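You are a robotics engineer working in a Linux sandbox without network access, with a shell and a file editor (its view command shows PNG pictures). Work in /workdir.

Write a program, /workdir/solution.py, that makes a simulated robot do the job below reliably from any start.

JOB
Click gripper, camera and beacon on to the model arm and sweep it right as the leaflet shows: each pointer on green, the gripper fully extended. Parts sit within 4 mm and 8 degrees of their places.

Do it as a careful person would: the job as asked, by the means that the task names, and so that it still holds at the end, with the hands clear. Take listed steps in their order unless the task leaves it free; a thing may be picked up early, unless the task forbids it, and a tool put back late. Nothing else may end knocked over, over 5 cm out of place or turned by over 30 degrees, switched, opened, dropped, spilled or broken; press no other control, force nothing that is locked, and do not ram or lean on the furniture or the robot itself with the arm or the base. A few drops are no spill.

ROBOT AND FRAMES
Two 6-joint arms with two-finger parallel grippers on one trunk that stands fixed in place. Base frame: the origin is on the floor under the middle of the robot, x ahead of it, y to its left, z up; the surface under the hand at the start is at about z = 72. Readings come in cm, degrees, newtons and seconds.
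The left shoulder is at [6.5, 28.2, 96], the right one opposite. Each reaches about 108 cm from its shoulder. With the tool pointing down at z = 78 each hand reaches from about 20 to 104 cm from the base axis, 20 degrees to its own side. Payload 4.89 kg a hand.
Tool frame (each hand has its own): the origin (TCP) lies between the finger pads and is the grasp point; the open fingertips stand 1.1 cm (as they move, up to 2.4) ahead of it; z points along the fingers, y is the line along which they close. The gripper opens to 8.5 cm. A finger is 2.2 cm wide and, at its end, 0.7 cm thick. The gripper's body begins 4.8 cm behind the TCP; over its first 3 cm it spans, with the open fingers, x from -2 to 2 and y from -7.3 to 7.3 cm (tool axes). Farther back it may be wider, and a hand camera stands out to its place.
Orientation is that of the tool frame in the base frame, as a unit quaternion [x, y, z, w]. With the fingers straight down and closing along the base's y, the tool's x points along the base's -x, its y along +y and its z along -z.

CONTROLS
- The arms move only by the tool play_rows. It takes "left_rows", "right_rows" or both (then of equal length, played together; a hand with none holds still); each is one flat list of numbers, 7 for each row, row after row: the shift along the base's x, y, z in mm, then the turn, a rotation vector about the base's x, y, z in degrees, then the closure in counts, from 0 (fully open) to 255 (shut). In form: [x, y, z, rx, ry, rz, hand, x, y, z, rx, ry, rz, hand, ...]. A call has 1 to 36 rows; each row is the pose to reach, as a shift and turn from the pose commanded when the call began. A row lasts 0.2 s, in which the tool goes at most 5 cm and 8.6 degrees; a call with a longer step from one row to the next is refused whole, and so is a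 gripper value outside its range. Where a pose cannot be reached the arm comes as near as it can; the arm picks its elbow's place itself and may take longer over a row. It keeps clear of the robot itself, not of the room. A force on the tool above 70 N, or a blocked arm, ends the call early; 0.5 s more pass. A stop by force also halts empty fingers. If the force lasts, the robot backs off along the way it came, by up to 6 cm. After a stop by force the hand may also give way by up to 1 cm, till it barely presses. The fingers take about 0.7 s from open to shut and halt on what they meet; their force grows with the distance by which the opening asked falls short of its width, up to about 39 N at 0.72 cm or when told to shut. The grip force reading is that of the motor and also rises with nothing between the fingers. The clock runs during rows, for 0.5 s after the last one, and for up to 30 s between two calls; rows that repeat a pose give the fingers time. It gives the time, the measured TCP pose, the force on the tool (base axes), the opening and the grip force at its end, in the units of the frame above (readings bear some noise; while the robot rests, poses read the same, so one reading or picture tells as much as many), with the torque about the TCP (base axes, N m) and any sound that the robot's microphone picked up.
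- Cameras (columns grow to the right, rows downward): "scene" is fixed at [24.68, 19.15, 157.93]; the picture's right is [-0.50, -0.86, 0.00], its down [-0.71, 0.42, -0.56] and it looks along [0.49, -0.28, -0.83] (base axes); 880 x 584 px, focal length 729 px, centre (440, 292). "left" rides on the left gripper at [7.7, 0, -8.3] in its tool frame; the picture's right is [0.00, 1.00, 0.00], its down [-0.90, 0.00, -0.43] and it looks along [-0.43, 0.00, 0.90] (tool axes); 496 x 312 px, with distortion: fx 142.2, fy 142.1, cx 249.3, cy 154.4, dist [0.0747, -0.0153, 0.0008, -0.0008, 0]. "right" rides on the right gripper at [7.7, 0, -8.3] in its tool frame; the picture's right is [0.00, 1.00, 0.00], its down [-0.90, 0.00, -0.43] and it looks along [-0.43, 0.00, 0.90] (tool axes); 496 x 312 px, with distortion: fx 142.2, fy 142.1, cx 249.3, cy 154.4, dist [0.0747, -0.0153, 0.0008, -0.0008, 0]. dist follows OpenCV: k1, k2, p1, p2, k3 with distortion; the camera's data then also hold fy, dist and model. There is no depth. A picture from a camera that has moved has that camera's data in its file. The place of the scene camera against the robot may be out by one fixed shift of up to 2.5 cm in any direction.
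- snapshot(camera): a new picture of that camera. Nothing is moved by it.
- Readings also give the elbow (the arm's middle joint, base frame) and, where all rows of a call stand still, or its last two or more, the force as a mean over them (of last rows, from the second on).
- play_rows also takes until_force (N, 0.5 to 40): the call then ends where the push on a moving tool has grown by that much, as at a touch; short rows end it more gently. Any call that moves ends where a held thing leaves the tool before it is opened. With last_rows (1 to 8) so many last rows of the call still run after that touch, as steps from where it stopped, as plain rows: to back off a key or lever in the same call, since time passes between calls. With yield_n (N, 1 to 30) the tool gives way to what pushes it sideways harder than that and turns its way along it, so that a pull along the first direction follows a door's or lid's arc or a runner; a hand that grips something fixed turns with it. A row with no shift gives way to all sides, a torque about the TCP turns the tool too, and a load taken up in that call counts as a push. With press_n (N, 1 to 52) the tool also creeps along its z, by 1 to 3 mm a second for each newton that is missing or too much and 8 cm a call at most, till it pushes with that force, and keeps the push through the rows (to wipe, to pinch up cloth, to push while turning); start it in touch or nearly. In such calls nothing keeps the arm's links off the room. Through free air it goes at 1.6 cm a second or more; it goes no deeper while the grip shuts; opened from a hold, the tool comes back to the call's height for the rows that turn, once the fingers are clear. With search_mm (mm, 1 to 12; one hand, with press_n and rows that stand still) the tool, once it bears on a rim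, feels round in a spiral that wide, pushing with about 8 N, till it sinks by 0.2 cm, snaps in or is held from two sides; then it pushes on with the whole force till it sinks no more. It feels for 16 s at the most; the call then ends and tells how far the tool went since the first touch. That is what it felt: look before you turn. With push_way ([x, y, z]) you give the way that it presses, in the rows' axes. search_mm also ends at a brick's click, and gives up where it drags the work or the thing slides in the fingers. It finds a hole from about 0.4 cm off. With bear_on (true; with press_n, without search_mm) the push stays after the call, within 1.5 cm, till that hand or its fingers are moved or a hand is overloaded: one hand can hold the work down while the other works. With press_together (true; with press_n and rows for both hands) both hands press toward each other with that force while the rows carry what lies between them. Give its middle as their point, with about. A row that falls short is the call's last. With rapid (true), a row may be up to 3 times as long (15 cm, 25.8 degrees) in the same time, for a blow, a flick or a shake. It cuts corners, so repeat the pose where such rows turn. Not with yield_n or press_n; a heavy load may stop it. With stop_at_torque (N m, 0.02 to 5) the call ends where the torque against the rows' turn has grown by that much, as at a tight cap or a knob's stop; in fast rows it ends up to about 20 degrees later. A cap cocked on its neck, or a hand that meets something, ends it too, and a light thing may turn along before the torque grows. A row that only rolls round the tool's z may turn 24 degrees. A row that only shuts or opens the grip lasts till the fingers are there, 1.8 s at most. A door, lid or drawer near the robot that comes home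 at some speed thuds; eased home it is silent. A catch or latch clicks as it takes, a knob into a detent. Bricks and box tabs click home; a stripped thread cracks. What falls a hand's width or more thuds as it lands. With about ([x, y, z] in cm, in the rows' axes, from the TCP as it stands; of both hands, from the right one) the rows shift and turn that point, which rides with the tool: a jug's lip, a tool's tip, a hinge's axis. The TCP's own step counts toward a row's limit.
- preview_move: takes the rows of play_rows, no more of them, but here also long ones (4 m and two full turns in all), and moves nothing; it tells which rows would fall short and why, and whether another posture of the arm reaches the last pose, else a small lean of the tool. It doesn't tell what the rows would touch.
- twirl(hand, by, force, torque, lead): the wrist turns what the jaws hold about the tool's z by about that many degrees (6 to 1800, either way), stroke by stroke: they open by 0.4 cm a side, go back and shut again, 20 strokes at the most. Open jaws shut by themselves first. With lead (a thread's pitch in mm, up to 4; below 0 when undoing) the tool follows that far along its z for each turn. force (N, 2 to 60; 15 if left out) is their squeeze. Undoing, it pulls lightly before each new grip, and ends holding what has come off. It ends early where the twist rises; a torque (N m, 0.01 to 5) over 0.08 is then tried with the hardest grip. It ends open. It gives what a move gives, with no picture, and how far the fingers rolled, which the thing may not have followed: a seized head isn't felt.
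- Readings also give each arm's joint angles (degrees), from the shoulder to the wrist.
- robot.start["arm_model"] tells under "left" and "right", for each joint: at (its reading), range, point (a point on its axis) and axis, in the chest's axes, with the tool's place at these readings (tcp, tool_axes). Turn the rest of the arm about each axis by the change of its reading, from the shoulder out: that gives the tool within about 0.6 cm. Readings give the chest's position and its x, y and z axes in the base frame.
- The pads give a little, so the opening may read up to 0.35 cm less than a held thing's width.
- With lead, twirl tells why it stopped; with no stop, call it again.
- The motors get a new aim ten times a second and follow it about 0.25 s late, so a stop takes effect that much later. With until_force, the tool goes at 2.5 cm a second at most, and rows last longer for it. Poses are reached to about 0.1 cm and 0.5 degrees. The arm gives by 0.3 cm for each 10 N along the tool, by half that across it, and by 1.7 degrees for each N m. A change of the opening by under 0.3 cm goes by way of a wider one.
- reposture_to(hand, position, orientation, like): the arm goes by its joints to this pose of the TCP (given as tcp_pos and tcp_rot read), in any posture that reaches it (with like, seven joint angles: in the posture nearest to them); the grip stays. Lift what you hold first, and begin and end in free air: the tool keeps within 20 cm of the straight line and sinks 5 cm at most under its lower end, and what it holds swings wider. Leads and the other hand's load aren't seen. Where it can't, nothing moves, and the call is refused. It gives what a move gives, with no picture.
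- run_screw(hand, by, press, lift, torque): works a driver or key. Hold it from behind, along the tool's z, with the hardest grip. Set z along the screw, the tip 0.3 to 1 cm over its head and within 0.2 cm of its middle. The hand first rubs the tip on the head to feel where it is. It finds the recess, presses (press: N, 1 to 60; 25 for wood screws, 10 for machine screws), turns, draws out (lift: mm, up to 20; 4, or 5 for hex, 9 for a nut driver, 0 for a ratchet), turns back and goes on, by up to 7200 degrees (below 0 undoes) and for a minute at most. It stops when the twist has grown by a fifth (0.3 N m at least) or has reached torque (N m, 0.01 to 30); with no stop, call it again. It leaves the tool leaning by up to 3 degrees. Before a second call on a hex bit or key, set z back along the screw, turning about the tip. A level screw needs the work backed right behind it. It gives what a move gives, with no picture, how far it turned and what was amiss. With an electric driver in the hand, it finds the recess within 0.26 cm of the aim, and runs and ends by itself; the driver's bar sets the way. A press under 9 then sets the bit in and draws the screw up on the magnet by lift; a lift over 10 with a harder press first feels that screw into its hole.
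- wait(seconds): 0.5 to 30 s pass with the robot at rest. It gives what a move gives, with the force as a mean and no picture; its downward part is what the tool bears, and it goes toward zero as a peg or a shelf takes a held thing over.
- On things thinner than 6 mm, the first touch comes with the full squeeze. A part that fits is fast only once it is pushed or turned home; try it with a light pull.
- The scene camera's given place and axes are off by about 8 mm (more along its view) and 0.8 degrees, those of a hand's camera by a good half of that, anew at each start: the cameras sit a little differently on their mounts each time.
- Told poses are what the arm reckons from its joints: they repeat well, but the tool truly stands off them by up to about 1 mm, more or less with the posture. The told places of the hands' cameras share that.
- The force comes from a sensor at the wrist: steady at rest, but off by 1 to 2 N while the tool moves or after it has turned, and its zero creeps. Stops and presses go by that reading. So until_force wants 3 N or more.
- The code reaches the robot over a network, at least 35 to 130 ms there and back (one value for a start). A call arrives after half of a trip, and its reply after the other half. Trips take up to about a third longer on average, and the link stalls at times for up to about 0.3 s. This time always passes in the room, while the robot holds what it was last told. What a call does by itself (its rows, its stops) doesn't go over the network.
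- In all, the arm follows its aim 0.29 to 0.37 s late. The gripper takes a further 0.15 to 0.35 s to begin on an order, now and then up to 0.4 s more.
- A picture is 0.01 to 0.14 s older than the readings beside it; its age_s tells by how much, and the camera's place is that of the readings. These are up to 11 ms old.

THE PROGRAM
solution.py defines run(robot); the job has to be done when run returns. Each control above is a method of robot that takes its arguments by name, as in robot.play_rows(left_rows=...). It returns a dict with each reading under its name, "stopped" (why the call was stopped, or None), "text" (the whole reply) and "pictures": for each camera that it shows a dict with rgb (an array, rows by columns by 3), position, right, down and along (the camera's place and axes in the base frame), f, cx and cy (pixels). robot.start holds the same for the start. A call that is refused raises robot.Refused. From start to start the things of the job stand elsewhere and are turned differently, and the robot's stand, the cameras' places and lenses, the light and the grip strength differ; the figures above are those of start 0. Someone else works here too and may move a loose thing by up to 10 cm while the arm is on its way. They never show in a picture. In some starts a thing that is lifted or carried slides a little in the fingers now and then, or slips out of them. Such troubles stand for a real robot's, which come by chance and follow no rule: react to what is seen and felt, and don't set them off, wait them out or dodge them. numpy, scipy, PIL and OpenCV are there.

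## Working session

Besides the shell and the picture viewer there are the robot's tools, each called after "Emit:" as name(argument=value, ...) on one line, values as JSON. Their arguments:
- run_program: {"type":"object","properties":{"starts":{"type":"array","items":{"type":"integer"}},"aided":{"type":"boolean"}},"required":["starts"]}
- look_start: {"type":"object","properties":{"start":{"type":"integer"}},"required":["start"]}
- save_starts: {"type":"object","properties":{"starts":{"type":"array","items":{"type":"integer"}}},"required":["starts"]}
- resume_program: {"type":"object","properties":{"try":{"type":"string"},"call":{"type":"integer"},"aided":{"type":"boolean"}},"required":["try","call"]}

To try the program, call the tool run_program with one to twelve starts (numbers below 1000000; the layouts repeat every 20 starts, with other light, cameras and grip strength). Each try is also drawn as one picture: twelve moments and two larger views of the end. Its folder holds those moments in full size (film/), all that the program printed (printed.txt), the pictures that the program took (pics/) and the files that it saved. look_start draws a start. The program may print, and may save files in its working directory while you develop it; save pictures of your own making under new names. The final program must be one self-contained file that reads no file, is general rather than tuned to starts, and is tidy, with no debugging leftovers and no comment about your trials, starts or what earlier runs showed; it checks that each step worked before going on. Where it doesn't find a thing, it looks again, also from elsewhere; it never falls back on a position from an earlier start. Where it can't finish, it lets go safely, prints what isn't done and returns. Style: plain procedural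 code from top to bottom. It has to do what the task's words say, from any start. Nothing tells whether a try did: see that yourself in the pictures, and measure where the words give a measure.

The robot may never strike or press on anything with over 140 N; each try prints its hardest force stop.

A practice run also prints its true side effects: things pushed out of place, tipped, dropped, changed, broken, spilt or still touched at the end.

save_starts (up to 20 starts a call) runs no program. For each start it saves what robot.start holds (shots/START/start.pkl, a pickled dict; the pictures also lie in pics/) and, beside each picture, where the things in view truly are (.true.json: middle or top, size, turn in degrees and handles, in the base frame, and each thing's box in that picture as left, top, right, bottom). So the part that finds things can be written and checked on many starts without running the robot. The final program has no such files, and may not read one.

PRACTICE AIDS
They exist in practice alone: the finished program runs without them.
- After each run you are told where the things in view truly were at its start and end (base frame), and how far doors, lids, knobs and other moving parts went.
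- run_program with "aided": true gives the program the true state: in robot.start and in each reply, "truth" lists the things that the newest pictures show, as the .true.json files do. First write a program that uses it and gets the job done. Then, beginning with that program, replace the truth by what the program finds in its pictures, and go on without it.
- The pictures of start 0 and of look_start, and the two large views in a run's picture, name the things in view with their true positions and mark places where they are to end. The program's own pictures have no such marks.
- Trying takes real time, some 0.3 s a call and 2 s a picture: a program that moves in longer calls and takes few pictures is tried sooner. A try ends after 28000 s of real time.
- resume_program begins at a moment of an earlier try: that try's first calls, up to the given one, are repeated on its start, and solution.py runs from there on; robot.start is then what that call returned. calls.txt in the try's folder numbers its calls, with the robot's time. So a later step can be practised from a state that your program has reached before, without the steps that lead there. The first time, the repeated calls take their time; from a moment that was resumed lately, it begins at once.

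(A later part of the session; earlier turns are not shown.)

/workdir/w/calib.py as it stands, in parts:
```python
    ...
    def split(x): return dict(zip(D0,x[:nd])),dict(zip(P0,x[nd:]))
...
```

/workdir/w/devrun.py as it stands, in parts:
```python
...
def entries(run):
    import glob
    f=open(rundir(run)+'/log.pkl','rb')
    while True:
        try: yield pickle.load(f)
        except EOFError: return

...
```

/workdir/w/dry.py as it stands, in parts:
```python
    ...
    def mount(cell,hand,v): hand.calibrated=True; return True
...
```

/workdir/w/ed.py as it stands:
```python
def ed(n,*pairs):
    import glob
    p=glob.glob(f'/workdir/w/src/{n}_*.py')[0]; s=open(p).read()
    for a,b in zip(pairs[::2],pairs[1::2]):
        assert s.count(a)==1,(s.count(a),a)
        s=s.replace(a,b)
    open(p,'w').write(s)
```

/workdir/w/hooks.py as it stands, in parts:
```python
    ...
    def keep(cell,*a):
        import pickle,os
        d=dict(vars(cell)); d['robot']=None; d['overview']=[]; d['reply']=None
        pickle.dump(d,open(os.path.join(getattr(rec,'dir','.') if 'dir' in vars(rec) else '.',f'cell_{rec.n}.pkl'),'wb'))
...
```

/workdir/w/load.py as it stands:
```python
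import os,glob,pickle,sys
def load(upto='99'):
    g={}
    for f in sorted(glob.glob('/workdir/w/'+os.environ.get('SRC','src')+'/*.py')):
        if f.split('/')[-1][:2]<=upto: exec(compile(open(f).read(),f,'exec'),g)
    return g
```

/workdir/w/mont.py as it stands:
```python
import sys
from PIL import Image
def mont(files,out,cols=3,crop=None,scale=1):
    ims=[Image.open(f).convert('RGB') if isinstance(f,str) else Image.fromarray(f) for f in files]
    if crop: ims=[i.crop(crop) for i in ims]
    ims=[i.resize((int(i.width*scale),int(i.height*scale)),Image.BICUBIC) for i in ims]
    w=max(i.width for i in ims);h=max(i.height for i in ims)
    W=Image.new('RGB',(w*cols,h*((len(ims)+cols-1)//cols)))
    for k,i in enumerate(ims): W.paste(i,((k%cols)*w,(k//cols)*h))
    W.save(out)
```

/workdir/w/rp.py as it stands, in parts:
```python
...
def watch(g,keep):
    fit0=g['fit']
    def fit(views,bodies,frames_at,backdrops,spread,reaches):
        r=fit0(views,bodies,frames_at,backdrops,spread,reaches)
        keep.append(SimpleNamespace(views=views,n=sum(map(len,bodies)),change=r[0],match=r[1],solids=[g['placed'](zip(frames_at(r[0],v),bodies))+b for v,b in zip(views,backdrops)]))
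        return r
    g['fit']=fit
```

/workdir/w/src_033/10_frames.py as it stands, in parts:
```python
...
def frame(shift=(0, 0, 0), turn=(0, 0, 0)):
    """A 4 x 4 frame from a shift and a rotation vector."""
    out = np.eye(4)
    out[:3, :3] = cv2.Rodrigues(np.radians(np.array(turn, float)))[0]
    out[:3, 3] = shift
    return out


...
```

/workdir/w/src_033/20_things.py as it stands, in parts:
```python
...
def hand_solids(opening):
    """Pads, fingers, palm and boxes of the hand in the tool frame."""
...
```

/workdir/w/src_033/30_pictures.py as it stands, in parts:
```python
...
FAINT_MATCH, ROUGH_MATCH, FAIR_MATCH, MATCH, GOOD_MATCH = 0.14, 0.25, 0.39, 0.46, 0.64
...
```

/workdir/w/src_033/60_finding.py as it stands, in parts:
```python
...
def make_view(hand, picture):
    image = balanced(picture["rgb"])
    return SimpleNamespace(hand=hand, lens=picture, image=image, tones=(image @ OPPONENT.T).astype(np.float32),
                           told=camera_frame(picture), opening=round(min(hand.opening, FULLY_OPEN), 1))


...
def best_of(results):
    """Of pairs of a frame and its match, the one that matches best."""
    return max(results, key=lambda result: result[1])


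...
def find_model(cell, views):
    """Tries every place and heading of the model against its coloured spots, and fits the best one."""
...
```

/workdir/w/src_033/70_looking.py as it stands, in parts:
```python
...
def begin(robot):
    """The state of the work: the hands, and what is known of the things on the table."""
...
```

```bash
cd /workdir/w; export OMP_NUM_THREADS=1 OPENBLAS_NUM_THREADS=1; python - <<'E'
from ed import ed
ed('60','''def fit_mount(cell, hand, views):
    """Finds how the hand's camera truly sits, from the model seen from several sides and from the finger pads."""
''','''def fit_pads(hand, views):
    """Finds roughly where the hand's camera truly sits, from the finger pads alone."""
    def attempt(depth):
        change, match = fit(views, [hand_solids(views[0].opening)], lambda change, _: [inv(hand.mount @ frame(Z * depth + change))],
                            [[]] * len(views), (0.3, 0.3, 0.4), (8, 5, 3, 2))
        return frame(Z * depth + change), match

    error, match = best_of(map(attempt, np.linspace(-2.4, 2.4, 7)))
    if match > ROUGH_MATCH:
        hand.mount_error = error


def fit_mount(cell, hand, views):
    """Finds how the hand's camera truly sits, from the model seen from several sides and from the finger pads."""
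''')
E
cat > m2.py <<'E'
"""survey + calibration offline, with extra mount errors"""
from rp import *
import pickle,sys,time
g=load('99'); G=SimpleNamespace(**g); keep=[]; watch(g,keep); rng=np.random.default_rng(1)
for run in sys.argv[2:]:
    run=tuple(map(int,run.split(','))); E=entries(run); start=next(E)[2]; snaps=[]; op=8.5
    for n,k,r in E:
        if n=='snapshot': snaps.append(r['pictures'][k['camera']])
        if len(snaps)==14: break
    ref=None
    for trial in range(int(sys.argv[1])):
        cell=G.begin(SimpleNamespace(start=start)); hand=cell.hand=cell.hands['left']
        D=np.eye(4) if ref is None else ref[0]@np.linalg.inv(G.frame(rng.normal(0,1,3)*[.45,.45,0]+[0,0,rng.choice([-1,1])*rng.uniform(1,2.4)],rng.normal(0,.7,3)))
        hand.mount=hand.mount@D; V=[G.make_view(hand,p) for p in snaps]
        for v in V: v.told=v.told@D
        t=time.time(); G.fit_pads(hand,V[:8]); t=time.time()-t; e0=hand.mount_error[:3,3]; m0=max(k.match for k in keep[-7:])
        a=G.find_model(cell,V[:8]); b0=cell.base[:3,3] if a else 0; m1=keep[-1].match
        r=a and G.fit_mount(cell,hand,V[8:]); m2=keep[-1].match; M=D@hand.mount_error; b1=cell.base[:3,3]
        r2=a and G.fit_mount(cell,hand,V[8:]); m3=keep[-1].match; M2=D@hand.mount_error
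        if ref is None: ref=(M2,cell.base[:3,3])
        print(run,'true',(np.linalg.inv(D)@ref[0])[:3,3],'pads',e0,'%.2f %.1fs'%(m0,t),'far',b0-ref[1],'%.2f'%m1,'| 1st',(M-ref[0])[:3,3],b1-ref[1],'%.2f'%m2,'| 2nd',(M2-ref[0])[:3,3],'%.2f'%m3,'' if r else 'FAIL',flush=True); keep.clear()
E
(python m2.py 4 33,216 33,210 33,211 33,212 33,213 26,48 > o1.txt & python m2.py 4 33,214 33,215 33,217 33,218 33,205 26,44 > o2.txt; wait); cat o1.txt o2.txt
```

```text
(33, 216) true [-0.07  0.29  1.66] pads [-0.09  0.3   1.67] 0.70 0.4s far [-0.1  -0.02  0.07] 0.78 | 1st [ 0.  0. -0.] [-0. -0.  0.] 0.77 | 2nd [0. 0. 0.] 0.77 
(33, 216) true [0.16 0.37 1.44] pads [0.04 0.33 1.46] 0.69 0.4s far [0.13 0.16 0.19] 0.63 | 1st [-0.    0.   -0.01] [ 0. -0.  0.] 0.78 | 2nd [-0.  0. -0.] 0.77 
(33, 216) true [0.16 0.13 1.75] pads [0.17 0.18 1.77] 0.62 0.5s far [-0.19  0.18 -0.33] 0.70 | 1st [ 0.    0.01 -0.01] [-0. -0.  0.] 0.77 | 2nd [-0. -0.  0.] 0.77 
(33, 216) true [0.27 0.02 1.37] pads [0.14 0.01 1.38] 0.61 0.4s far [-0.12  0.02  0.42] 0.44 | 1st [-0.    0.   -0.01] [ 0. -0.  0.] 0.77 | 2nd [-0.  0. -0.] 0.77 
(33, 210) true [0.14 0.46 1.11] pads [0.12 0.47 1.11] 0.69 0.4s far [-0.1   0.06  0.03] 0.78 | 1st [-0.  0.  0.] [ 0. -0.  0.] 0.79 | 2nd [0. 0. 0.] 0.79 
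(33, 210) true [ 0.45 -1.22 -1.76] pads [-0.21 -0.41 -0.59] 0.30 0.4s far [ 1.1  -0.73  0.33] 0.47 | 1st [-0.66  0.81  1.17] [ 1.1  -0.73  0.33] 0.25 | 2nd [-0.66  0.81  1.17] 0.25 FAIL
(33, 210) true [ 0.95 -0.5  -2.28] pads [0.03 0.27 0.08] 0.36 0.4s far [ 2.59 -0.46 -0.53] 0.27 | 1st [-0.93  0.78  2.36] [ 2.59 -0.46 -0.53] 0.25 | 2nd [-0.93  0.78  2.36] 0.25 FAIL
(33, 210) true [0.08 0.05 1.83] pads [-0.04  0.04  1.84] 0.64 0.5s far [ 0.02  0.34 -0.07] 0.70 | 1st [-0. -0. -0.] [ 0. -0.  0.] 0.79 | 2nd [-0. -0.  0.] 0.79 
(33, 211) true [-0.11 -0.1   0.53] pads [-0.12 -0.15  0.6 ] 0.67 0.5s far [0.13 0.13 0.03] 0.66 | 1st [-0.    0.   -0.01] [-0. -0.  0.] 0.71 | 2nd [0. 0. 0.] 0.71 
(33, 211) true [0.04 0.02 1.96] pads [-0.12 -0.01  2.  ] 0.65 0.5s far [0.12 0.44 0.59] 0.37 | 1st [-0.01  0.    0.  ] [ 0.01 -0.01  0.  ] 0.71 | 2nd [-0. -0. -0.] 0.71 
(33, 211) true [-0.23  0.4   2.21] pads [ 0.37 -0.3   0.15] 0.66 0.5s far [-1.6   0.84 -0.23] 0.29 | 1st [ 0.57 -0.68 -2.07] [-1.6   0.84 -0.23] 0.25 | 2nd [ 0.57 -0.68 -2.07] 0.25 FAIL
(33, 211) true [ 0.02  0.12 -1.39] pads [-0.01  0.07 -1.19] 0.58 0.4s far [-0.16  0.08  0.36] 0.45 | 1st [-0.    0.   -0.01] [-0.    0.    0.01] 0.71 | 2nd [-0. -0.  0.] 0.71 
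(33, 212) true [-0.54 -0.1   0.48] pads [-0.53 -0.1   0.5 ] 0.72 0.4s far [-0.06 -0.09  0.  ] 0.82 | 1st [ 0.  0. -0.] [-0. -0.  0.] 0.79 | 2nd [0. 0. 0.] 0.79 
(33, 212) true [-0.74  0.11  2.25] pads [-0.67  0.14  2.33] 0.65 0.5s far [-0.35 -0.26 -0.13] 0.70 | 1st [ 0.    0.01 -0.01] [-0.  0.  0.] 0.79 | 2nd [-0.  0. -0.] 0.79 
(33, 212) true [ 0.4  -0.16 -1.92] pads [ 0.55 -0.33 -1.74] 0.60 0.4s far [ 0.28  0.11 -0.75] 0.42 | 1st [ 0.01  0.   -0.01] [-0.01  0.   -0.  ] 0.79 | 2nd [0. 0. 0.] 0.79 
(33, 212) true [-0.54  0.4   1.23] pads [-0.52  0.4   1.26] 0.70 0.5s far [-0.13 -0.21  0.07] 0.76 | 1st [-0. -0. -0.] [ 0. -0.  0.] 0.79 | 2nd [-0. -0. -0.] 0.79 
(33, 213) true [0.38 0.06 0.19] pads [0.4  0.01 0.24] 0.70 0.5s far [0.08 0.04 0.03] 0.83 | 1st [ 0. -0. -0.] [-0.  0. -0.] 0.78 | 2nd [0. 0. 0.] 0.78 
(33, 213) true [0.39 0.12 1.59] pads [0.39 0.37 1.51] 0.68 0.5s far [-0.88 -0.   -0.19] 0.65 | 1st [-0.    0.01 -0.  ] [-0.  0. -0.] 0.78 | 2nd [-0.  0.  0.] 0.78 
(33, 213) true [-0.64  0.15 -2.21] pads [-0.64  0.07 -2.01] 0.57 0.5s far [-0.23 -0.39  0.2 ] 0.39 | 1st [-0.    0.   -0.01] [-0. -0.  0.] 0.77 | 2nd [-0. -0.  0.] 0.78 
(33, 213) true [ 0.17 -0.39 -1.36] pads [ 0.22 -0.32 -1.36] 0.69 0.5s far [-0.35 -0.03 -0.09] 0.77 | 1st [ 0.  0. -0.] [-0.  0. -0.] 0.77 | 2nd [-0.  0.  0.] 0.78 
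(26, 48) true [-0.04  0.1  -0.22] pads [-0.08  0.1  -0.19] 0.63 0.5s far [-0.12 -0.01  0.38] 0.50 | 1st [ 0.01  0.03 -0.04] [-0.01  0.    0.01] 0.70 | 2nd [0. 0. 0.] 0.71 
(26, 48) true [ 0.38  0.02 -1.59] pads [ 0.18 -0.05 -1.53] 0.67 0.5s far [0.1  0.29 0.34] 0.39 | 1st [ 0.01  0.03 -0.04] [-0.01  0.    0.01] 0.70 | 2nd [ 0.  0. -0.] 0.71 
(26, 48) true [ 0.69 -0.69 -1.51] pads [ 0.46 -0.58 -1.52] 0.68 0.5s far [-0.29  0.34  0.26] 0.35 | 1st [-0.01  0.    0.  ] [ 0. -0.  0.] 0.71 | 2nd [ 0.01  0.03 -0.04] 0.71 
(26, 48) true [-0.38 -0.23 -2.36] pads [-0.33 -0.19 -2.34] 0.70 0.5s far [-0.22  0.04 -0.07] 0.69 | 1st [ 0.02  0.03 -0.05] [-0.02  0.01  0.01] 0.71 | 2nd [ 0.  0. -0.] 0.71 
(33, 214) true [-0.03 -0.08  0.62] pads [ 0.07 -0.08  0.63] 0.63 0.5s far [ 0.05  0.06 -0.26] 0.62 | 1st [ 0.01 -0.    0.  ] [-0.  0. -0.] 0.74 | 2nd [0. 0. 0.] 0.74 
(33, 214) true [0.16 0.37 1.44] pads [0.04 0.35 1.44] 0.70 0.5s far [0.11 0.13 0.38] 0.52 | 1st [-0. -0.  0.] [ 0. -0.  0.] 0.74 | 2nd [-0. -0.  0.] 0.74 
(33, 214) true [0.16 0.13 1.75] pads [0.18 0.23 1.71] 0.65 0.5s far [-0.22  0.14 -0.14] 0.73 | 1st [ 0.  0. -0.] [-0.  0. -0.] 0.74 | 2nd [-0. -0.  0.] 0.74 
(33, 214) true [0.27 0.02 1.37] pads [0.14 0.03 1.36] 0.61 0.5s far [-0.1  -0.01  0.64] 0.39 | 1st [-0.01 -0.    0.  ] [ 0. -0.  0.] 0.74 | 2nd [ 0.  0. -0.] 0.74 
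(33, 215) true [ 0.5  -0.2  -0.12] pads [ 0.48 -0.2  -0.11] 0.66 0.5s far [-0.03  0.07  0.01] 0.77 | 1st [ 0. -0. -0.] [0. 0. 0.] 0.74 | 2nd [0. 0. 0.] 0.74 Traceback (most recent call last):
  File "/workdir/w/m2.py", line 18, in <module>
    r=a and G.fit_mount(cell,hand,V[8:]); m2=keep[-1].match; M=D@hand.mount_error; b1=cell.base[:3,3]
                                                                                      ~~~~~~~~~^^^^^^
TypeError: 'NoneType' object is not subscriptable
```

```bash
cd /workdir/w; ls; wc -l src/*; cat src/00_head.py src/10_frames.py src/20_things.py
```

```text
D.pkl
__pycache__
a.png
all0.png
all1.png
all2.png
all3.png
b.png
b1.py
b2.py
build.py
c.png
c17.pkl
c19.pkl
calib.py
calib2.py
calib3.py
camgr.py
cases.pkl
cases_drop_20.pkl
cases_drop_35.pkl
cases_one_100.pkl
cases_one_102.pkl
cases_one_103.pkl
cases_one_109.pkl
cases_one_125.pkl
cases_one_160.pkl
cases_one_181.pkl
cases_plain_0.pkl
cases_plain_10.pkl
cases_plain_13.pkl
cases_plain_20.pkl
cases_plain_30.pkl
cases_plain_5.pkl
cases_plain_6.pkl
cases_slid_0.pkl
cases_slid_10.pkl
clutter.py
collect.py
colm.py
dbg1.py
dbg2.py
dbg3.py
dbg4.py
dev.py
devrun.py
dials.png
dials.py
dry.py
dry2.py
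dry3.py
e1.py
e2.py
e3.py
ed.py
f1.py
f26_48.pkl
f48.py
fe.py
fe_A_0.pkl
fe_A_1.pkl
fe_B_0.pkl
fe_B_1.pkl
fe_C_0.pkl
fe_C_1.pkl
fe_D_0.pkl
fe_D_1.pkl
fe_E_0.pkl
fe_E_1.pkl
final_020.py
final_028.py
fits
fj.py
fs.py
fv.py
geo.py
grab.py
h1.py
hard.pkl
harness.py
holds.py
hooks.py
ins_18_2_.pkl
ins_18_7_.pkl
kin.py
leaf0.png
lm_26_42.pkl
lm_26_43.pkl
lm_26_44.pkl
lm_26_46.pkl
lm_26_48.pkl
lm_26_49.pkl
lm_26_52.pkl
lm_26_53.pkl
lm_26_55.pkl
lm_26_57.pkl
lm_31_0.pkl
lm_31_10.pkl
lm_31_5.pkl
lm_31_6.pkl
load.py
m1.py
m2.py
model0.png
mont.py
mt_33_210.pkl
mt_33_213.pkl
mt_33_214.pkl
mt_33_216.pkl
mt_33_217.pkl
mt_33_218.pkl
o.png
o1.txt
o2.txt
off.py
ov.py
p1.txt
p2.txt
part.py
plan_test.py
pops.py
r2.py
replay.py
rest.py
rp.py
rt.py
s1.py
s2.py
seatmap.py
sharp.py
sheet.py
show.py
slips.py
snd.py
src
src_017
src_018
src_019
src_022
src_023
src_024
src_025
src_026
src_027
src_028
src_031
src_032
src_033
t.py
tr.py
truth.txt
vB
vC
vD
vE
wedge.py
   20 src/00_head.py
  116 src/10_frames.py
  110 src/20_things.py
  107 src/30_pictures.py
  112 src/40_arms.py
  146 src/50_moves.py
  315 src/60_finding.py
  155 src/70_looking.py
  204 src/80_plans.py
  382 src/90_steps.py
 1667 total
"""Clicks three parts on to a model arm and sets its joints as its leaflet shows.

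Everything is found with the hand cameras: colours give a rough place, and outlines fitted to the
edges in close pictures give the exact one. Lengths are in cm, angles in degrees, frames 4 x 4.
"""
from functools import lru_cache
from itertools import combinations, product
from types import SimpleNamespace

import cv2
import numpy as np
from numpy.linalg import inv, norm
from scipy.spatial import ConvexHull
from scipy.spatial.transform import Rotation


class Stuck(Exception):
    """A step cannot be carried out."""


# ---------------------------------------------------------------- frames and solids

X, Y, Z = np.eye(3)


def frame(shift=(0, 0, 0), turn=(0, 0, 0)):
    """A 4 x 4 frame from a shift and a rotation vector."""
    out = np.eye(4)
    out[:3, :3] = cv2.Rodrigues(np.radians(np.array(turn, float)))[0]
    out[:3, 3] = shift
    return out


def spin(axis, angle):
    return frame(turn=np.asarray(axis) * angle)


def carry(pose, points):
    return np.asarray(points) @ pose[:3, :3].T + pose[:3, 3]


def unit(vector):
    return vector / np.maximum(norm(vector, axis=-1, keepdims=True), 1e-9)


def dot(a, b):
    return (a * b).sum(-1)


def difference(start, end):
    """The shift and the rotation vector that lead from one frame to another."""
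    turn = Rotation.from_matrix(end[:3, :3] @ start[:3, :3].T)
    return end[:3, 3] - start[:3, 3], turn.as_rotvec(degrees=True)


def straight(start, end, step=1.0):
    """Frames along the line between two frames, about a step apart."""
    shift, turn = difference(start, end)
    count = int(max(norm(shift) / step, norm(turn) / (3 * step))) + 1
    return [frame(start[:3, 3] + shift * k / count, turn * k / count) @ frame(-start[:3, 3]) @ start
            for k in range(1, count + 1)]


def solid(colour, points):
    """A convex body, kept both as its corners and as its bounding planes."""
    points = np.array(points, float)
    planes = np.unique(ConvexHull(points).equations.round(6), axis=0)
    centre = points.mean(0)
    return SimpleNamespace(colour=colour, points=points, planes=planes, centre=centre,
                           radius=norm(points - centre, axis=1).max())


def span(extent):
    return extent if isinstance(extent, tuple) else (-extent / 2, extent / 2)


def block(colour, x, y, z, bevel=0.0):
    """A box; each extent is a (from, to) pair or a width about zero."""
    corners = np.array(list(product(span(x), span(y), span(z))), float)
    inward = bevel * np.sign(corners.mean(0) - corners)
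    return solid(colour, np.unique(np.vstack([corners + inward * (1 - axis) for axis in np.eye(3)]), axis=0))


def ring(width, level, centre=(0, 0)):
    angle = np.arange(24) * np.pi / 12
    return np.c_[centre[0] + width * 0.503 * np.cos(angle),
                 centre[1] + width * 0.503 * np.sin(angle), np.full(24, level)]


def post(colour, width, z, centre=(0, 0)):
    """A cylinder along z."""
    return solid(colour, np.vstack([ring(width, level, centre) for level in span(z)]))


def disc(colour, width, x, centre=(0, 0)):
    """A cylinder along x."""
    return solid(colour, post(colour, width, x, centre).points[:, [2, 0, 1]])


def rod(colour, width, y):
    """A cylinder along y."""
    return solid(colour, post(colour, width, y).points[:, [1, 2, 0]])


def dome(colour, width, z):
    """A cylinder along z with a round top."""
    rings = [ring(width * np.cos(a), z[1] - width / 2 * (1 - np.sin(a))) for a in np.radians([0, 20, 40, 60, 80])]
    return solid(colour, np.vstack(rings + [ring(width, z[0])]))


def placed(pieces):
    """The solids of (frame, solids) pairs, each moved to its frame."""
    out = []
    for pose, solids in pieces:
        back = inv(pose)
        out += [SimpleNamespace(colour=s.colour, points=carry(pose, s.points), planes=s.planes @ back,
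                                centre=carry(pose, s.centre), radius=s.radius) for s in solids]
    return out


def first_hit(solids, rays):
    """For each ray from the origin the index of the first solid that it meets, or -1, and how squarely it does."""
    rays = unit(rays)
    depth, index, square = np.full(len(rays), np.inf), np.full(len(rays), -1), np.ones(len(rays))
    for k, body in enumerate(solids):
        near = np.flatnonzero(body.centre @ body.centre - (rays @ body.centre) ** 2 < body.radius ** 2)
        if len(near):
            slope = rays[near] @ body.planes[:, :3].T + 1e-12
            reach = -body.planes[:, 3] / slope
            face = np.arange(len(near)), np.where(slope < 0, reach, -np.inf).argmax(1)
            enter = reach[face]
            hit = (enter > 0) & (enter < np.where(slope > 0, reach, np.inf).min(1)) & (enter < depth[near])
            depth[near[hit]], index[near[hit]], square[near[hit]] = enter[hit], k, -slope[face][hit]
    return index, square


# ---------------------------------------------------------------- the model arm, its parts and the robot's hand

def dial(width):
    return [disc("grey", width - 0.05, 1.56), disc("blue", width, (0.78, 1.69)), disc("blue", width, (-1.69, -0.78)),
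            disc("white", width - 0.21, (-1.72, -1.69)), disc("red", 0.78, (-1.93, -1.69))]


def mirrored(body):
    return [body, solid(body.colour, body.points * [-1, -1, 1])]


UPPER_TUBE, FOREARM_TUBE = rod("grey", 2.3, (0, 9.5)), rod("grey", 2.13, (0, 8.5))
BARREL, COLLAR = post("grey", 2.1, (0, 3.77)), post("green", 2.38, (3.8, 4.82))
# The solids of base, turret, upper arm, forearm, wrist and slide, each in its link's frame.
LINKS = [
    [block("grey", (-8, 7), (-29.5, 7.5), (0, 1.2)), block("white", 10, (-28, -15.85), (1.2, 17.85)),
     disc("black", 5.75, (-5.2, -4), (-21.55, 9.43)), post("grey", 6.8, (1.2, 1.8)), post("blue", 4.69, (1.8, 6)),
     post("black", 2.33, (1.2, 2.2), (-4.8, 4.5)),
     *[post("black", 0.9, (1.2, 1.38), screw) for screw in product((-7.11, 6.12), (6.59, -28.64))]],
    [post("grey", 4.98, (6, 7.35)), *mirrored(block("blue", (0.77, 1.6), 2.2, (7.35, 10.5)))],
    [*dial(4.27), UPPER_TUBE],
    [*dial(3.88), FOREARM_TUBE],
    [*dial(3.51), BARREL, block("black", 2.1, (1.95, 4.04), (1.71, 2.59)), block("black", 2.1, (0.8, 1.95), (1.71, 1.98))],
    [COLLAR, post("grey", 1.2, (0.7, 3.8)), block("grey", 0.9, 0.9, (4.8, 5.6))],
]
# Coloured spots by which the model is first found: colour, link, place.
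LANDMARKS = [("blue", 0, (0, 0, 4)), ("black", 0, (-4.8, 4.5, 2)), ("black", 0, (-5.2, -21.55, 9.43)),
             ("blue", 2, (0, 0, 0)), ("blue", 3, (0, 0, 0)), ("blue", 4, (0, 0, 0)), ("green", 5, (0, 0, 4.4))]
# Joint k carries link k + 1.
JOINTS = ["turret", "shoulder", "elbow", "wrist", "slide"]
# The joints as the model comes packed, where they uncover the table under its arm, and with the pointers on green.
PACKED = np.array([-45.0, 0.0, 0.0, 90.0, 0.0])
ASIDE = np.array([-14.0, 83.0, 0.0, 90.0, 0.0])
GOAL = np.array([0.0, 105.0, 45.0, 45.0, 3.0])
TOLERANCE = np.array([3.2, 3.2, 3.2, 3.2, 0.2])
# Settings over the whole range of each joint.
SETTINGS = [range(-45, 1, 9), range(0, 136, 9), range(0, 111, 10), range(-30, 91, 10), np.linspace(0, 3, 5)]
# How far a joint is led in one row, and how far past its goal, since hand and arm give a little.
PACE = np.array([2.0, 2.0, 2.0, 2.0, 0.15])
OVERRUN = np.array([0.3, 0.7, 2.5, 4.5, 0.65])
LEAFLET_ORDER = ["turret", "elbow", "wrist", "shoulder", "slide"]

# A part's frame lies in its foot. It is pinched between two heights (band) of faces so wide (face), with the pads
# set off sideways by one of its shifts and no lower than its floor; widths gives its width for each roll of the
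# hand. It goes on to its seat by depth, and fits there again after each turn by symmetry.
PARTS = {
    "gripper": SimpleNamespace(
        solids=[block("black", 2.15, 2.15, (0, 1)), block("black", 2.15, 2.96, (1, 2.22), 0.14),
                *mirrored(block("white", 1, (0.9, 1.33), (2.12, 4.4), 0.07)),
                *mirrored(block("black", 0.82, (0.79, 0.9), (3.3, 4.3)))],
        colour="black", middle=1.4, band=(1.0, 2.22), floor=0.4, widths={0: 2.96, 90: 2.15, 180: 2.96, 270: 2.15},
        face=1.9, shifts=(0,), symmetry=180, link=5, seat=frame((0, 0, 4.8)), depth=0.8),
    "camera": SimpleNamespace(
        solids=[block("black", 1, 1, (0, 0.62)), block("yellow", 2.17, 1.95, (0.62, 2.8), 0.14),
                post("black", 1.46, (2.8, 3.78))],
        colour="yellow", middle=1.8, band=(0.62, 2.8), floor=0.4, widths={0: 1.95, 90: 2.17, 180: 1.95, 270: 2.17},
        face=1.9, shifts=(0, -0.25, 0.25, -0.45, 0.45, -0.7, 0.7), symmetry=180, link=4, seat=frame((0, 3, 2)), depth=0.6),
    "beacon": SimpleNamespace(
        solids=[post("black", 1.25, (0, 1)), post("black", 2.33, (1, 1.6)), dome("orange", 2.13, (1.6, 3.85))],
        colour="orange", middle=2.6, band=(1.62, 2.8), floor=1.62, widths=dict.fromkeys(range(0, 360, 30), 2.13),
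        face=0.3, shifts=(0,), symmetry=30, link=0, seat=frame((-4.8, 4.5, 1.2)), depth=1.0),
}
# The leaflet leans back from its lower edge, which lies along y.
LEAFLET_WIDTH, LEAFLET_TOP = 42.0, np.array([13.5, 0.0, 26.5])
# The hand's widest opening, how much wider than a thing it opens, and from how far it closes in on it.
FULLY_OPEN, SPARE, STANDOFF = 8.5, 1.6, 5.0
# Fingers that stay this high over a part's foot clear its seat and the block in which it may stand.
HIGH_FLOOR = 1.35


def link_frames(base, joints):
    turret = base @ spin(Z, joints[0])
    upper = turret @ frame((0, 0, 10.5), X * joints[1])
    fore = upper @ frame((0, 9.5, 0), X * joints[2])
    wrist = fore @ frame((0, 8.5, 0), X * (joints[3] - 90))
    return np.array([base, turret, upper, fore, wrist, wrist @ frame(Z * joints[4])])


def corners_of(name):
    return np.vstack([s.points for s in PARTS[name].solids])


def fingertip(opening):
    """How far the fingertips stand ahead of the TCP."""
    return 1.1 + 0.93 * (np.sqrt(5.715 ** 2 - (opening / 2 - 0.5) ** 2) - 4.31)


@lru_cache(maxsize=None)
def hand_solids(opening):
    """Pads, fingers, palm and boxes of the hand in the tool frame."""
    tip, side = fingertip(opening), opening / 2
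    linkage = [(side + 0.2, tip - 3.8), (side + 3.2, tip - 4.3), (7.3, -7.5), (6.5, -9.5), (0.7, -8)]
    return [*mirrored(block("black", 2.2, (side, side + 0.7), (tip - 3.75, tip))),
            *mirrored(block("hand", 1.5, (side + 0.7, side + 1.6), (tip - 3.9, tip - 0.6))),
            *mirrored(solid("hand", [(x, y, z) for x in (-1.95, 1.95) for y, z in linkage])),
            block("hand", 4, 7.4, (-8, -4.8)), block("hand", (-5.2, -3), 4, (-12.3, -8))]


@lru_cache(maxsize=None)
def hand_balls(opening):
    """The hand as rows of x, y, z and radius, with a margin on all but the fingers."""
    balls = [(0, 0, z, 4.8) for z in (-11, -15, -19)] + [(x, 0, -9.8, 3.4) for x in (4.5, 8.2)]
    for body, margin in zip(hand_solids(opening), (0, 0, 0, 0, 0.05, 0.05, 0.4, 0.6)):
        points = np.vstack([np.linspace(a, b, int(norm(b - a) / 0.6) + 2) for a, b in combinations(body.points, 2)])
        points = points[np.argsort(-norm(points - body.centre, axis=1))]
        points = points[np.unique((points / (0.6 + 6 * min(margin, 0.15))).round(), axis=0, return_index=True)[1]]
        balls += [(*point, margin) for point in points]
    return np.array(balls)
```

```bash
cd /workdir/w; cat src/60_finding.py
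```

```text
# ---------------------------------------------------------------- finding things in pictures

def make_view(hand, picture):
    image = balanced(picture["rgb"])
    return SimpleNamespace(hand=hand, lens=picture, image=image, tones=(image @ OPPONENT.T).astype(np.float32),
                           told=camera_frame(picture), opening=round(min(hand.opening, FULLY_OPEN), 1))


def snapshot(cell, hand):
    return make_view(hand, cell.robot.snapshot(camera=hand.side)["pictures"][hand.side])


def from_base(view):
    """The base frame as the camera sees it, with the error of the camera's mount taken out."""
    return inv(view.told @ view.hand.mount_error)


def from_tool(view):
    return inv(view.hand.mount @ view.hand.mount_error)


def own_hand(view, with_load=True):
    """The solids of the hand that carries the camera, and of what it holds, in the camera's frame."""
    pieces = [(from_tool(view), hand_solids(view.opening))]
    if view.hand.held and with_load:
        pieces.append((from_tool(view) @ view.hand.hold, PARTS[view.hand.held].solids))
    return placed(pieces)


def known_solids(cell, view, but=None):
    """The model and the loose parts in the camera's frame."""
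    return placed([(from_base(view), standing_model(cell) + loose_solids(cell, but))])


def fit(views, bodies, frames_at, backdrops, spread, reaches):
    """Moves bodies until their outlines lie on the edges in the views.

    frames_at(change, view) gives the bodies' frames in the camera's frame, and spread tells how large each
    number of the change is likely to be. Returns the change, and the share of the outlines that matches."""
    spread = np.array(spread, float)
    change, match = np.zeros(len(spread)), 0.0
    body_of = np.array([k for k, solids in enumerate(bodies) for _ in solids])
    for reach in reaches:
        misses, weights = [], []
        for view, backdrop in zip(views, backdrops):
            frames = np.array([frames_at(change + step, view) for step in np.vstack([0 * spread, np.diag(spread) / 100])])
            edges = find_edges(view, placed(zip(frames[0], bodies)) + backdrop, len(body_of), reach)
            if edges is not None:
                moves = (frames @ inv(frames[0]))[:, body_of[edges.owner], :3]
                points = dot(moves[..., :3], edges.points[:, None]) + moves[..., 3]
                misses.append(dot(pixels_of(view, points) - edges.pixels, edges.normal))
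                weights.append(edges.weight)
        if not misses:
            return change, 0.0
        misses, weights = np.hstack(misses), np.hstack(weights)
        miss, slopes, step = misses[0], (misses[1:] - misses[0]).T * 100, 0 * spread
        for _ in range(6):
            trust = slopes.T * weights / (1 + ((miss + slopes @ step) / (0.35 * reach)) ** 2) / max(1, reach / 2) ** 2
            step = np.linalg.solve(trust @ slopes + np.eye(len(spread)), -trust @ miss - change / spread)
        change = change + step * spread
        match = dot(weights, np.exp(-((miss + slopes @ step) / 0.8) ** 2)) / (len(miss) + 10)
    return change, match


def best_of(results):
    """Of pairs of a frame and its match, the one that matches best."""
    return max(results, key=lambda result: result[1])


def changed_model(cell, change):
    return frame(change[:3]) @ cell.base @ spin(Z, change[3]), cell.joints + change[4:9]


def fit_model(cell, views, slack, reaches, least=MATCH):
    """Fits the model's place and joints, given how far off they may be. Returns the match; 0 if it is too poor."""
    def frames_at(change, view):
        return from_base(view) @ link_frames(*changed_model(cell, change))

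    backdrops = [own_hand(view) + placed([(from_base(view), loose_solids(cell))]) for view in views]
    spread = slack * np.array([1, 1, 0.5, 3, 5, 5, 5, 7, 0.6])
    change, match = fit(views, model_solids(cell), frames_at, backdrops, spread, reaches)
    if match > least:
        cell.base, cell.joints = changed_model(cell, change)
        cell.table = cell.base[2, 3]
    return match if match > least else 0


def fit_link(cell, views, link, joints, free):
    """Fits the turret and some free joints to one link's dial or collar. Returns the joints and the match."""
    marks = [body for body in model_solids(cell)[link] if body.colour == "blue" or link == 5]
    rest = standing_model(supposing(cell, joints=joints), marks) + loose_solids(cell)
    turning = np.eye(5)[sorted({0, *free})] * PACE

    def frames_at(change, view):
        return [from_base(view) @ frame(change[:3]) @ link_frames(cell.base, joints + change[3:] @ turning)[link]]

    backdrops = [own_hand(view) + placed([(from_base(view), rest)]) for view in views]
    change, match = fit(views, [marks], frames_at, backdrops, [0.1] * 3 + [2] * len(turning), (7, 5, 3, 2))
    return joints + change[3:] @ turning, match


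def find_joints(cell, views):
    """The joints, from the base outward. Where a link is not seen in its place, all settings are tried for it."""
    joints = cell.joints
    for link, free in ((2, [0]), (3, [1]), (4, [2]), (5, [3, 4])):
        found, match = fit_link(cell, views, link, joints, free)
        if match < MATCH:
            others = [fit_link(cell, views, link, np.array(setting), free)
                      for setting in product(*(SETTINGS[k] if k in free else [joints[k]] for k in range(5)))]
            found, match = best_of([(found, max(match, FAIR_MATCH)), *others])
        joints = found
    return joints


def measure_model(cell, views):
    """Fits the model as it is thought to stand, and as it would if its arm had been pushed. False if neither matches."""
    match = fit_model(cell, views, 0.4, (7, 5, 3, 2, 1.5))
    pushed = supposing(cell, joints=find_joints(cell, views))
    if fit_model(pushed, views, 0.4, (7, 5, 3, 2, 1.5), max(match + 0.015, MATCH)):
        cell.base, cell.joints, cell.table = pushed.base, pushed.joints, pushed.table
        return True
    return match > 0


def fit_pads(hand, views):
    """Finds roughly where the hand's camera truly sits, from the finger pads alone."""
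    def attempt(depth):
        change, match = fit(views, [hand_solids(views[0].opening)], lambda change, _: [inv(hand.mount @ frame(Z * depth + change))],
                            [[]] * len(views), (0.3, 0.3, 0.4), (8, 5, 3, 2))
        return frame(Z * depth + change), match

    error, match = best_of(map(attempt, np.linspace(-2.4, 2.4, 7)))
    if match > ROUGH_MATCH:
        hand.mount_error = error


def fit_mount(cell, hand, views):
    """Finds how the hand's camera truly sits, from the model seen from several sides and from the finger pads."""
    def frames_at(change, view):
        error = inv(frame(change[9:12], change[12:]))
        return [*(error @ from_base(view) @ link_frames(*changed_model(cell, change))), error @ from_tool(view)]

    pads = hand_solids(views[0].opening)[:2]
    backdrops = [own_hand(view)[2:] + placed([(from_base(view), loose_solids(cell))]) for view in views]
    spread = [0.7, 0.7, 0.5, 2, 3, 3, 3, 4, 0.3, 0.3, 0.3, 0.4, 0.6, 0.6, 0.6]
    change, match = fit(views, model_solids(cell) + [pads], frames_at, backdrops, spread, (8, 6, 4, 3, 2, 1.5))
    if match > MATCH:
        cell.base, cell.joints = changed_model(cell, change)
        cell.table = cell.base[2, 3]
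        hand.mount_error, hand.calibrated = hand.mount_error @ frame(change[9:12], change[12:]), True
    return match > MATCH


def fit_part(cell, name, pose, views, spread, reaches):
    """Fits a part from a first guess of its frame. Returns the frame and how well it matches."""
    middle = frame(carry(pose, Z * PARTS[name].middle))

    def moved(change):
        return middle @ frame(change[:3], change[3:]) @ inv(middle) @ pose

    backdrops = [own_hand(view) + known_solids(cell, view, name) for view in views]
    change, match = fit(views, [PARTS[name].solids], lambda change, view: [from_base(view) @ moved(change)],
                        backdrops, spread, reaches)
    return moved(change), match


def fit_hold(cell, hand, view):
    """Measures how the part lies between the pads, where it may have slid down or swung, if it can be seen."""
    part = PARTS[hand.held]
    middle = frame(carry(hand.hold, Z * np.mean(part.band)))
    backdrop = own_hand(view, with_load=False) + known_solids(cell, view)
    down = unit(hand.tool[2, :3] * [-1, 0, -1])

    def attempt(slid, swung):
        def moved(change):
            shift = down * (slid + change[0]) + np.cross(Y, down) * change[1]
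            return middle @ frame(shift, Y * (swung + change[2])) @ inv(middle) @ hand.hold

        change, match = fit([view], [part.solids], lambda change, _: [from_tool(view) @ moved(change)], [backdrop],
                            (0.12, 0.05, 0.8 + 1.5 * (slid > 0) + abs(swung) / 4), (3, 2, 1.5))
        return moved(change), match - 0.06 * (slid > 0) - 0.2 * (swung != 0)

    hold, match = best_of(attempt(*guess) for guess in product((0, 0.25, 0.5, 0.8), (0, -14, 14)))
    if match > FAINT_MATCH:
        hand.hold = hold


def resting_poses(name, spot, tilt, rolls=(0, 45, 90, 135)):
    """The frames of a part that rests at this tilt with its middle over a spot."""
    part = PARTS[name]
    rolls = rolls if tilt == 90 and part.symmetry > 90 else (0,)
    turns = [spin(X, tilt) @ spin(Z, roll) @ frame(-Z * part.middle) for roll in rolls]
    return [frame(spot - Z * carry(turn, corners_of(name))[:, 2].min(), Z * yaw) @ turn
            for turn in turns for yaw in range(0, 360 if tilt == 90 else part.symmetry, 30)]


def fit_resting(cell, name, spot, views):
    """The frame of a part that stands, lies or leans near a spot, and how well it matches."""
    results = []
    for tilts, lean in (((0,), 1.5), ((90, 180), 10)):
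        rough = [fit_part(cell, name, pose, views, (0.8, 0.8, 0.7, lean, lean, 20), (7, 5, 3, 2))
                 for tilt in tilts for pose in resting_poses(name, spot, tilt)]
        results += [fit_part(cell, name, pose, views, (0.3, 0.3, 0.2, lean, lean, 8), (3, 2, 1.5, 1.5))
                    for pose, _ in sorted(rough, key=lambda result: -result[1])[:4]]
        pose, match = best_of(results)
        if match > GOOD_MATCH:
            break
    return pose, match


def uncovered(view, solids):
    """A picture that is 1 where none of the solids (in the camera's frame) is seen, and NaN where one is."""
    rows, columns = view.image.shape[:2]
    lens = view.lens
    pixels = np.stack(np.meshgrid(np.arange(1.0, columns, 2), np.arange(1.0, rows, 2)), -1)
    matrix = np.array([[lens["f"], 0, lens["cx"]], [0, lens["fy"], lens["cy"]], [0, 0, 1]])
    rays = cv2.undistortPoints(pixels.reshape(-1, 1, 2), matrix, np.array(lens["dist"]))[:, 0]
    hits = first_hit(solids, np.c_[rays, np.ones(len(rays))])[0].reshape(pixels.shape[:2]) >= 0
    covered = cv2.resize(cv2.dilate(hits.astype(np.uint8), np.ones((5, 5))), (columns, rows))
    return np.where(covered, np.nan, 1).astype(np.float32)


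def showing(view, colour):
    """1 where the picture has this colour, else 0. Plain is the bare table."""
    hue, strength, light = cv2.split(cv2.cvtColor(view.image, cv2.COLOR_RGB2HSV))
    if colour == "black":
        return (light < 0.36) & (strength * light < 0.09)
    if colour == "pale":
        return (light > 0.45) & (strength < 0.25)
    if colour == "plain":
        return (light > 0.65) & (strength < 0.2) & (abs(cv2.blur(light, (2, 2)) - cv2.blur(light, (9, 9))) < 0.035)
    low, high, least = HUES[colour]
    return (hue > low) & (hue < high) & (strength > least) & (light > 0.2)


def layers(views, images, points):
    """What each view's image shows at a 2-D array of points of the room."""
    return np.array([read(image, pixels_of(view, carry(from_base(view), points))) for view, image in zip(views, images)])


def colour_map(views, masks, colour, height):
    """For each cell of the map, the share of the views that see the colour there at this height."""
    seen = layers(views, [showing(view, colour) * mask for view, mask in zip(views, masks)], MAP + Z * height)
    return np.nansum(seen, 0) / np.maximum(np.isfinite(seen).sum(0), 2)


def blobs(share, size):
    """Keeps the spots of about this size in a map and drops the wide patches."""
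    return cv2.GaussianBlur(share, (0, 0), size / 3 / CELL) - 1.5 * cv2.GaussianBlur(share, (0, 0), 1.6 * size / CELL)


def find_model(cell, views):
    """Tries every place and heading of the model against its coloured spots, and fits the best one."""
    masks = [uncovered(view, own_hand(view)) for view in views]
    frames = link_frames(np.eye(4), cell.joints)
    spots = [carry(frames[link], place) for _, link, place in LANDMARKS]
    maps = [np.sqrt(blobs(colour_map(views, masks, mark[0], cell.table + spot[2]), 3).clip(0))
            for mark, spot in zip(LANDMARKS, spots)]
    best = 0
    for yaw in range(0, 360, 2):
        shifts = carry(spin(Z, yaw), spots)[:, :2] / CELL
        score = sum(np.roll(share, -shift.round().astype(int), (0, 1)) for share, shift in zip(maps, shifts))
        if score.max() > best:
            best, base = score.max(), frame(MAP[np.unravel_index(score.argmax(), score.shape)] + Z * cell.table, Z * yaw)
    if best > 0:
        before, cell.base = cell.base, base
        if fit_model(cell, views, 0.5, (6, 4, 3, 2, 2), ROUGH_MATCH):
            return True
        cell.base = before
    return False


def find_spots(cell, name, views):
    """The likeliest spots of the table round the model for a part, by its colour."""
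    part = PARTS[name]
    masks = [uncovered(view, own_hand(view) + [s for s in known_solids(cell, view, name) if s.colour not in ("grey", "white")])
             for view in views]
    on_table = cv2.GaussianBlur(colour_map(views, masks, "pale", cell.table), (0, 0), 3.5 / CELL)
    score = blobs(colour_map(views, masks, part.colour, cell.table + part.middle), 2.2) * (2 * on_table - 0.5).clip(0, 1)
    score *= (1 - (norm((MAP - cell.base[:3, 3])[..., :2], axis=-1) / 54) ** 4).clip(0)
    score[least_gap(MAP[:, :, None] + Z * (cell.table + 2), 0, cell.leaflet) < -1] = 0
    score[least_gap(MAP[:, :, None] + Z * (cell.table + 4), 0, standing_model(cell)) < 0.5] = 0
    spots = []
    while len(spots) < 3 and score.max() > 0.07:
        spots.append(MAP[np.unravel_index(score.argmax(), score.shape)] + Z * cell.table)
        score[norm((MAP - spots[-1])[..., :2], axis=-1) < 5] = 0
    return spots


def find_leaflet(cell, views):
    """The leaflet as an obstacle: the leaning plane on which all views agree about the print. None if there is none."""
    inks = []
    for view in views:
        light = view.image.mean(2)
        ink = cv2.morphologyEx(light, cv2.MORPH_BLACKHAT, np.ones((7, 7))).clip(0, 0.35)
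        inks.append((cv2.GaussianBlur(ink, (0, 0), 1.2) - cv2.GaussianBlur(ink, (0, 0), 5))
                    * uncovered(view, own_hand(view) + known_solids(cell, view)))
    along = np.arange(-45, 45, 0.6)
    sheet = along[:, None, None] * Y + np.linspace(0.15, 0.95, 30)[:, None] * LEAFLET_TOP
    window = int(LEAFLET_WIDTH / 0.6) - 3

    def agreement(place):
        pose = frame((place[0], cell.base[1, 3] + 20, cell.table), Z * place[1])
        seen = layers(views, inks, carry(pose, sheet))
        pairs = (np.nansum(seen, 0) ** 2 - np.nansum(seen ** 2, 0)) / np.maximum(np.isfinite(seen).sum(0), 2) ** 2
        sums = np.convolve(pairs.mean(1), np.ones(window) / window, "valid")
        return pose @ frame(Y * (along[sums.argmax()] + 0.3 * window)), sums.max()

    rough = max(product(np.arange(65, 115, 1.5), range(-40, 41, 4)), key=lambda place: agreement(place)[1])
    pose, score = best_of(agreement(np.add(rough, step)) for step in product((-1, -0.5, 0, 0.5, 1), range(-3, 4)))
    side = [(-0.8, 0, 0), LEAFLET_TOP + (-0.4, 0, 0.8), LEAFLET_TOP + (7, 0, 0.8), (20.5, 0, 0)]
    corners = [corner + Y * end for corner in side for end in span(LEAFLET_WIDTH + 6)]
    return [solid("white", carry(pose, corners))] if score > 1e-5 else None
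```

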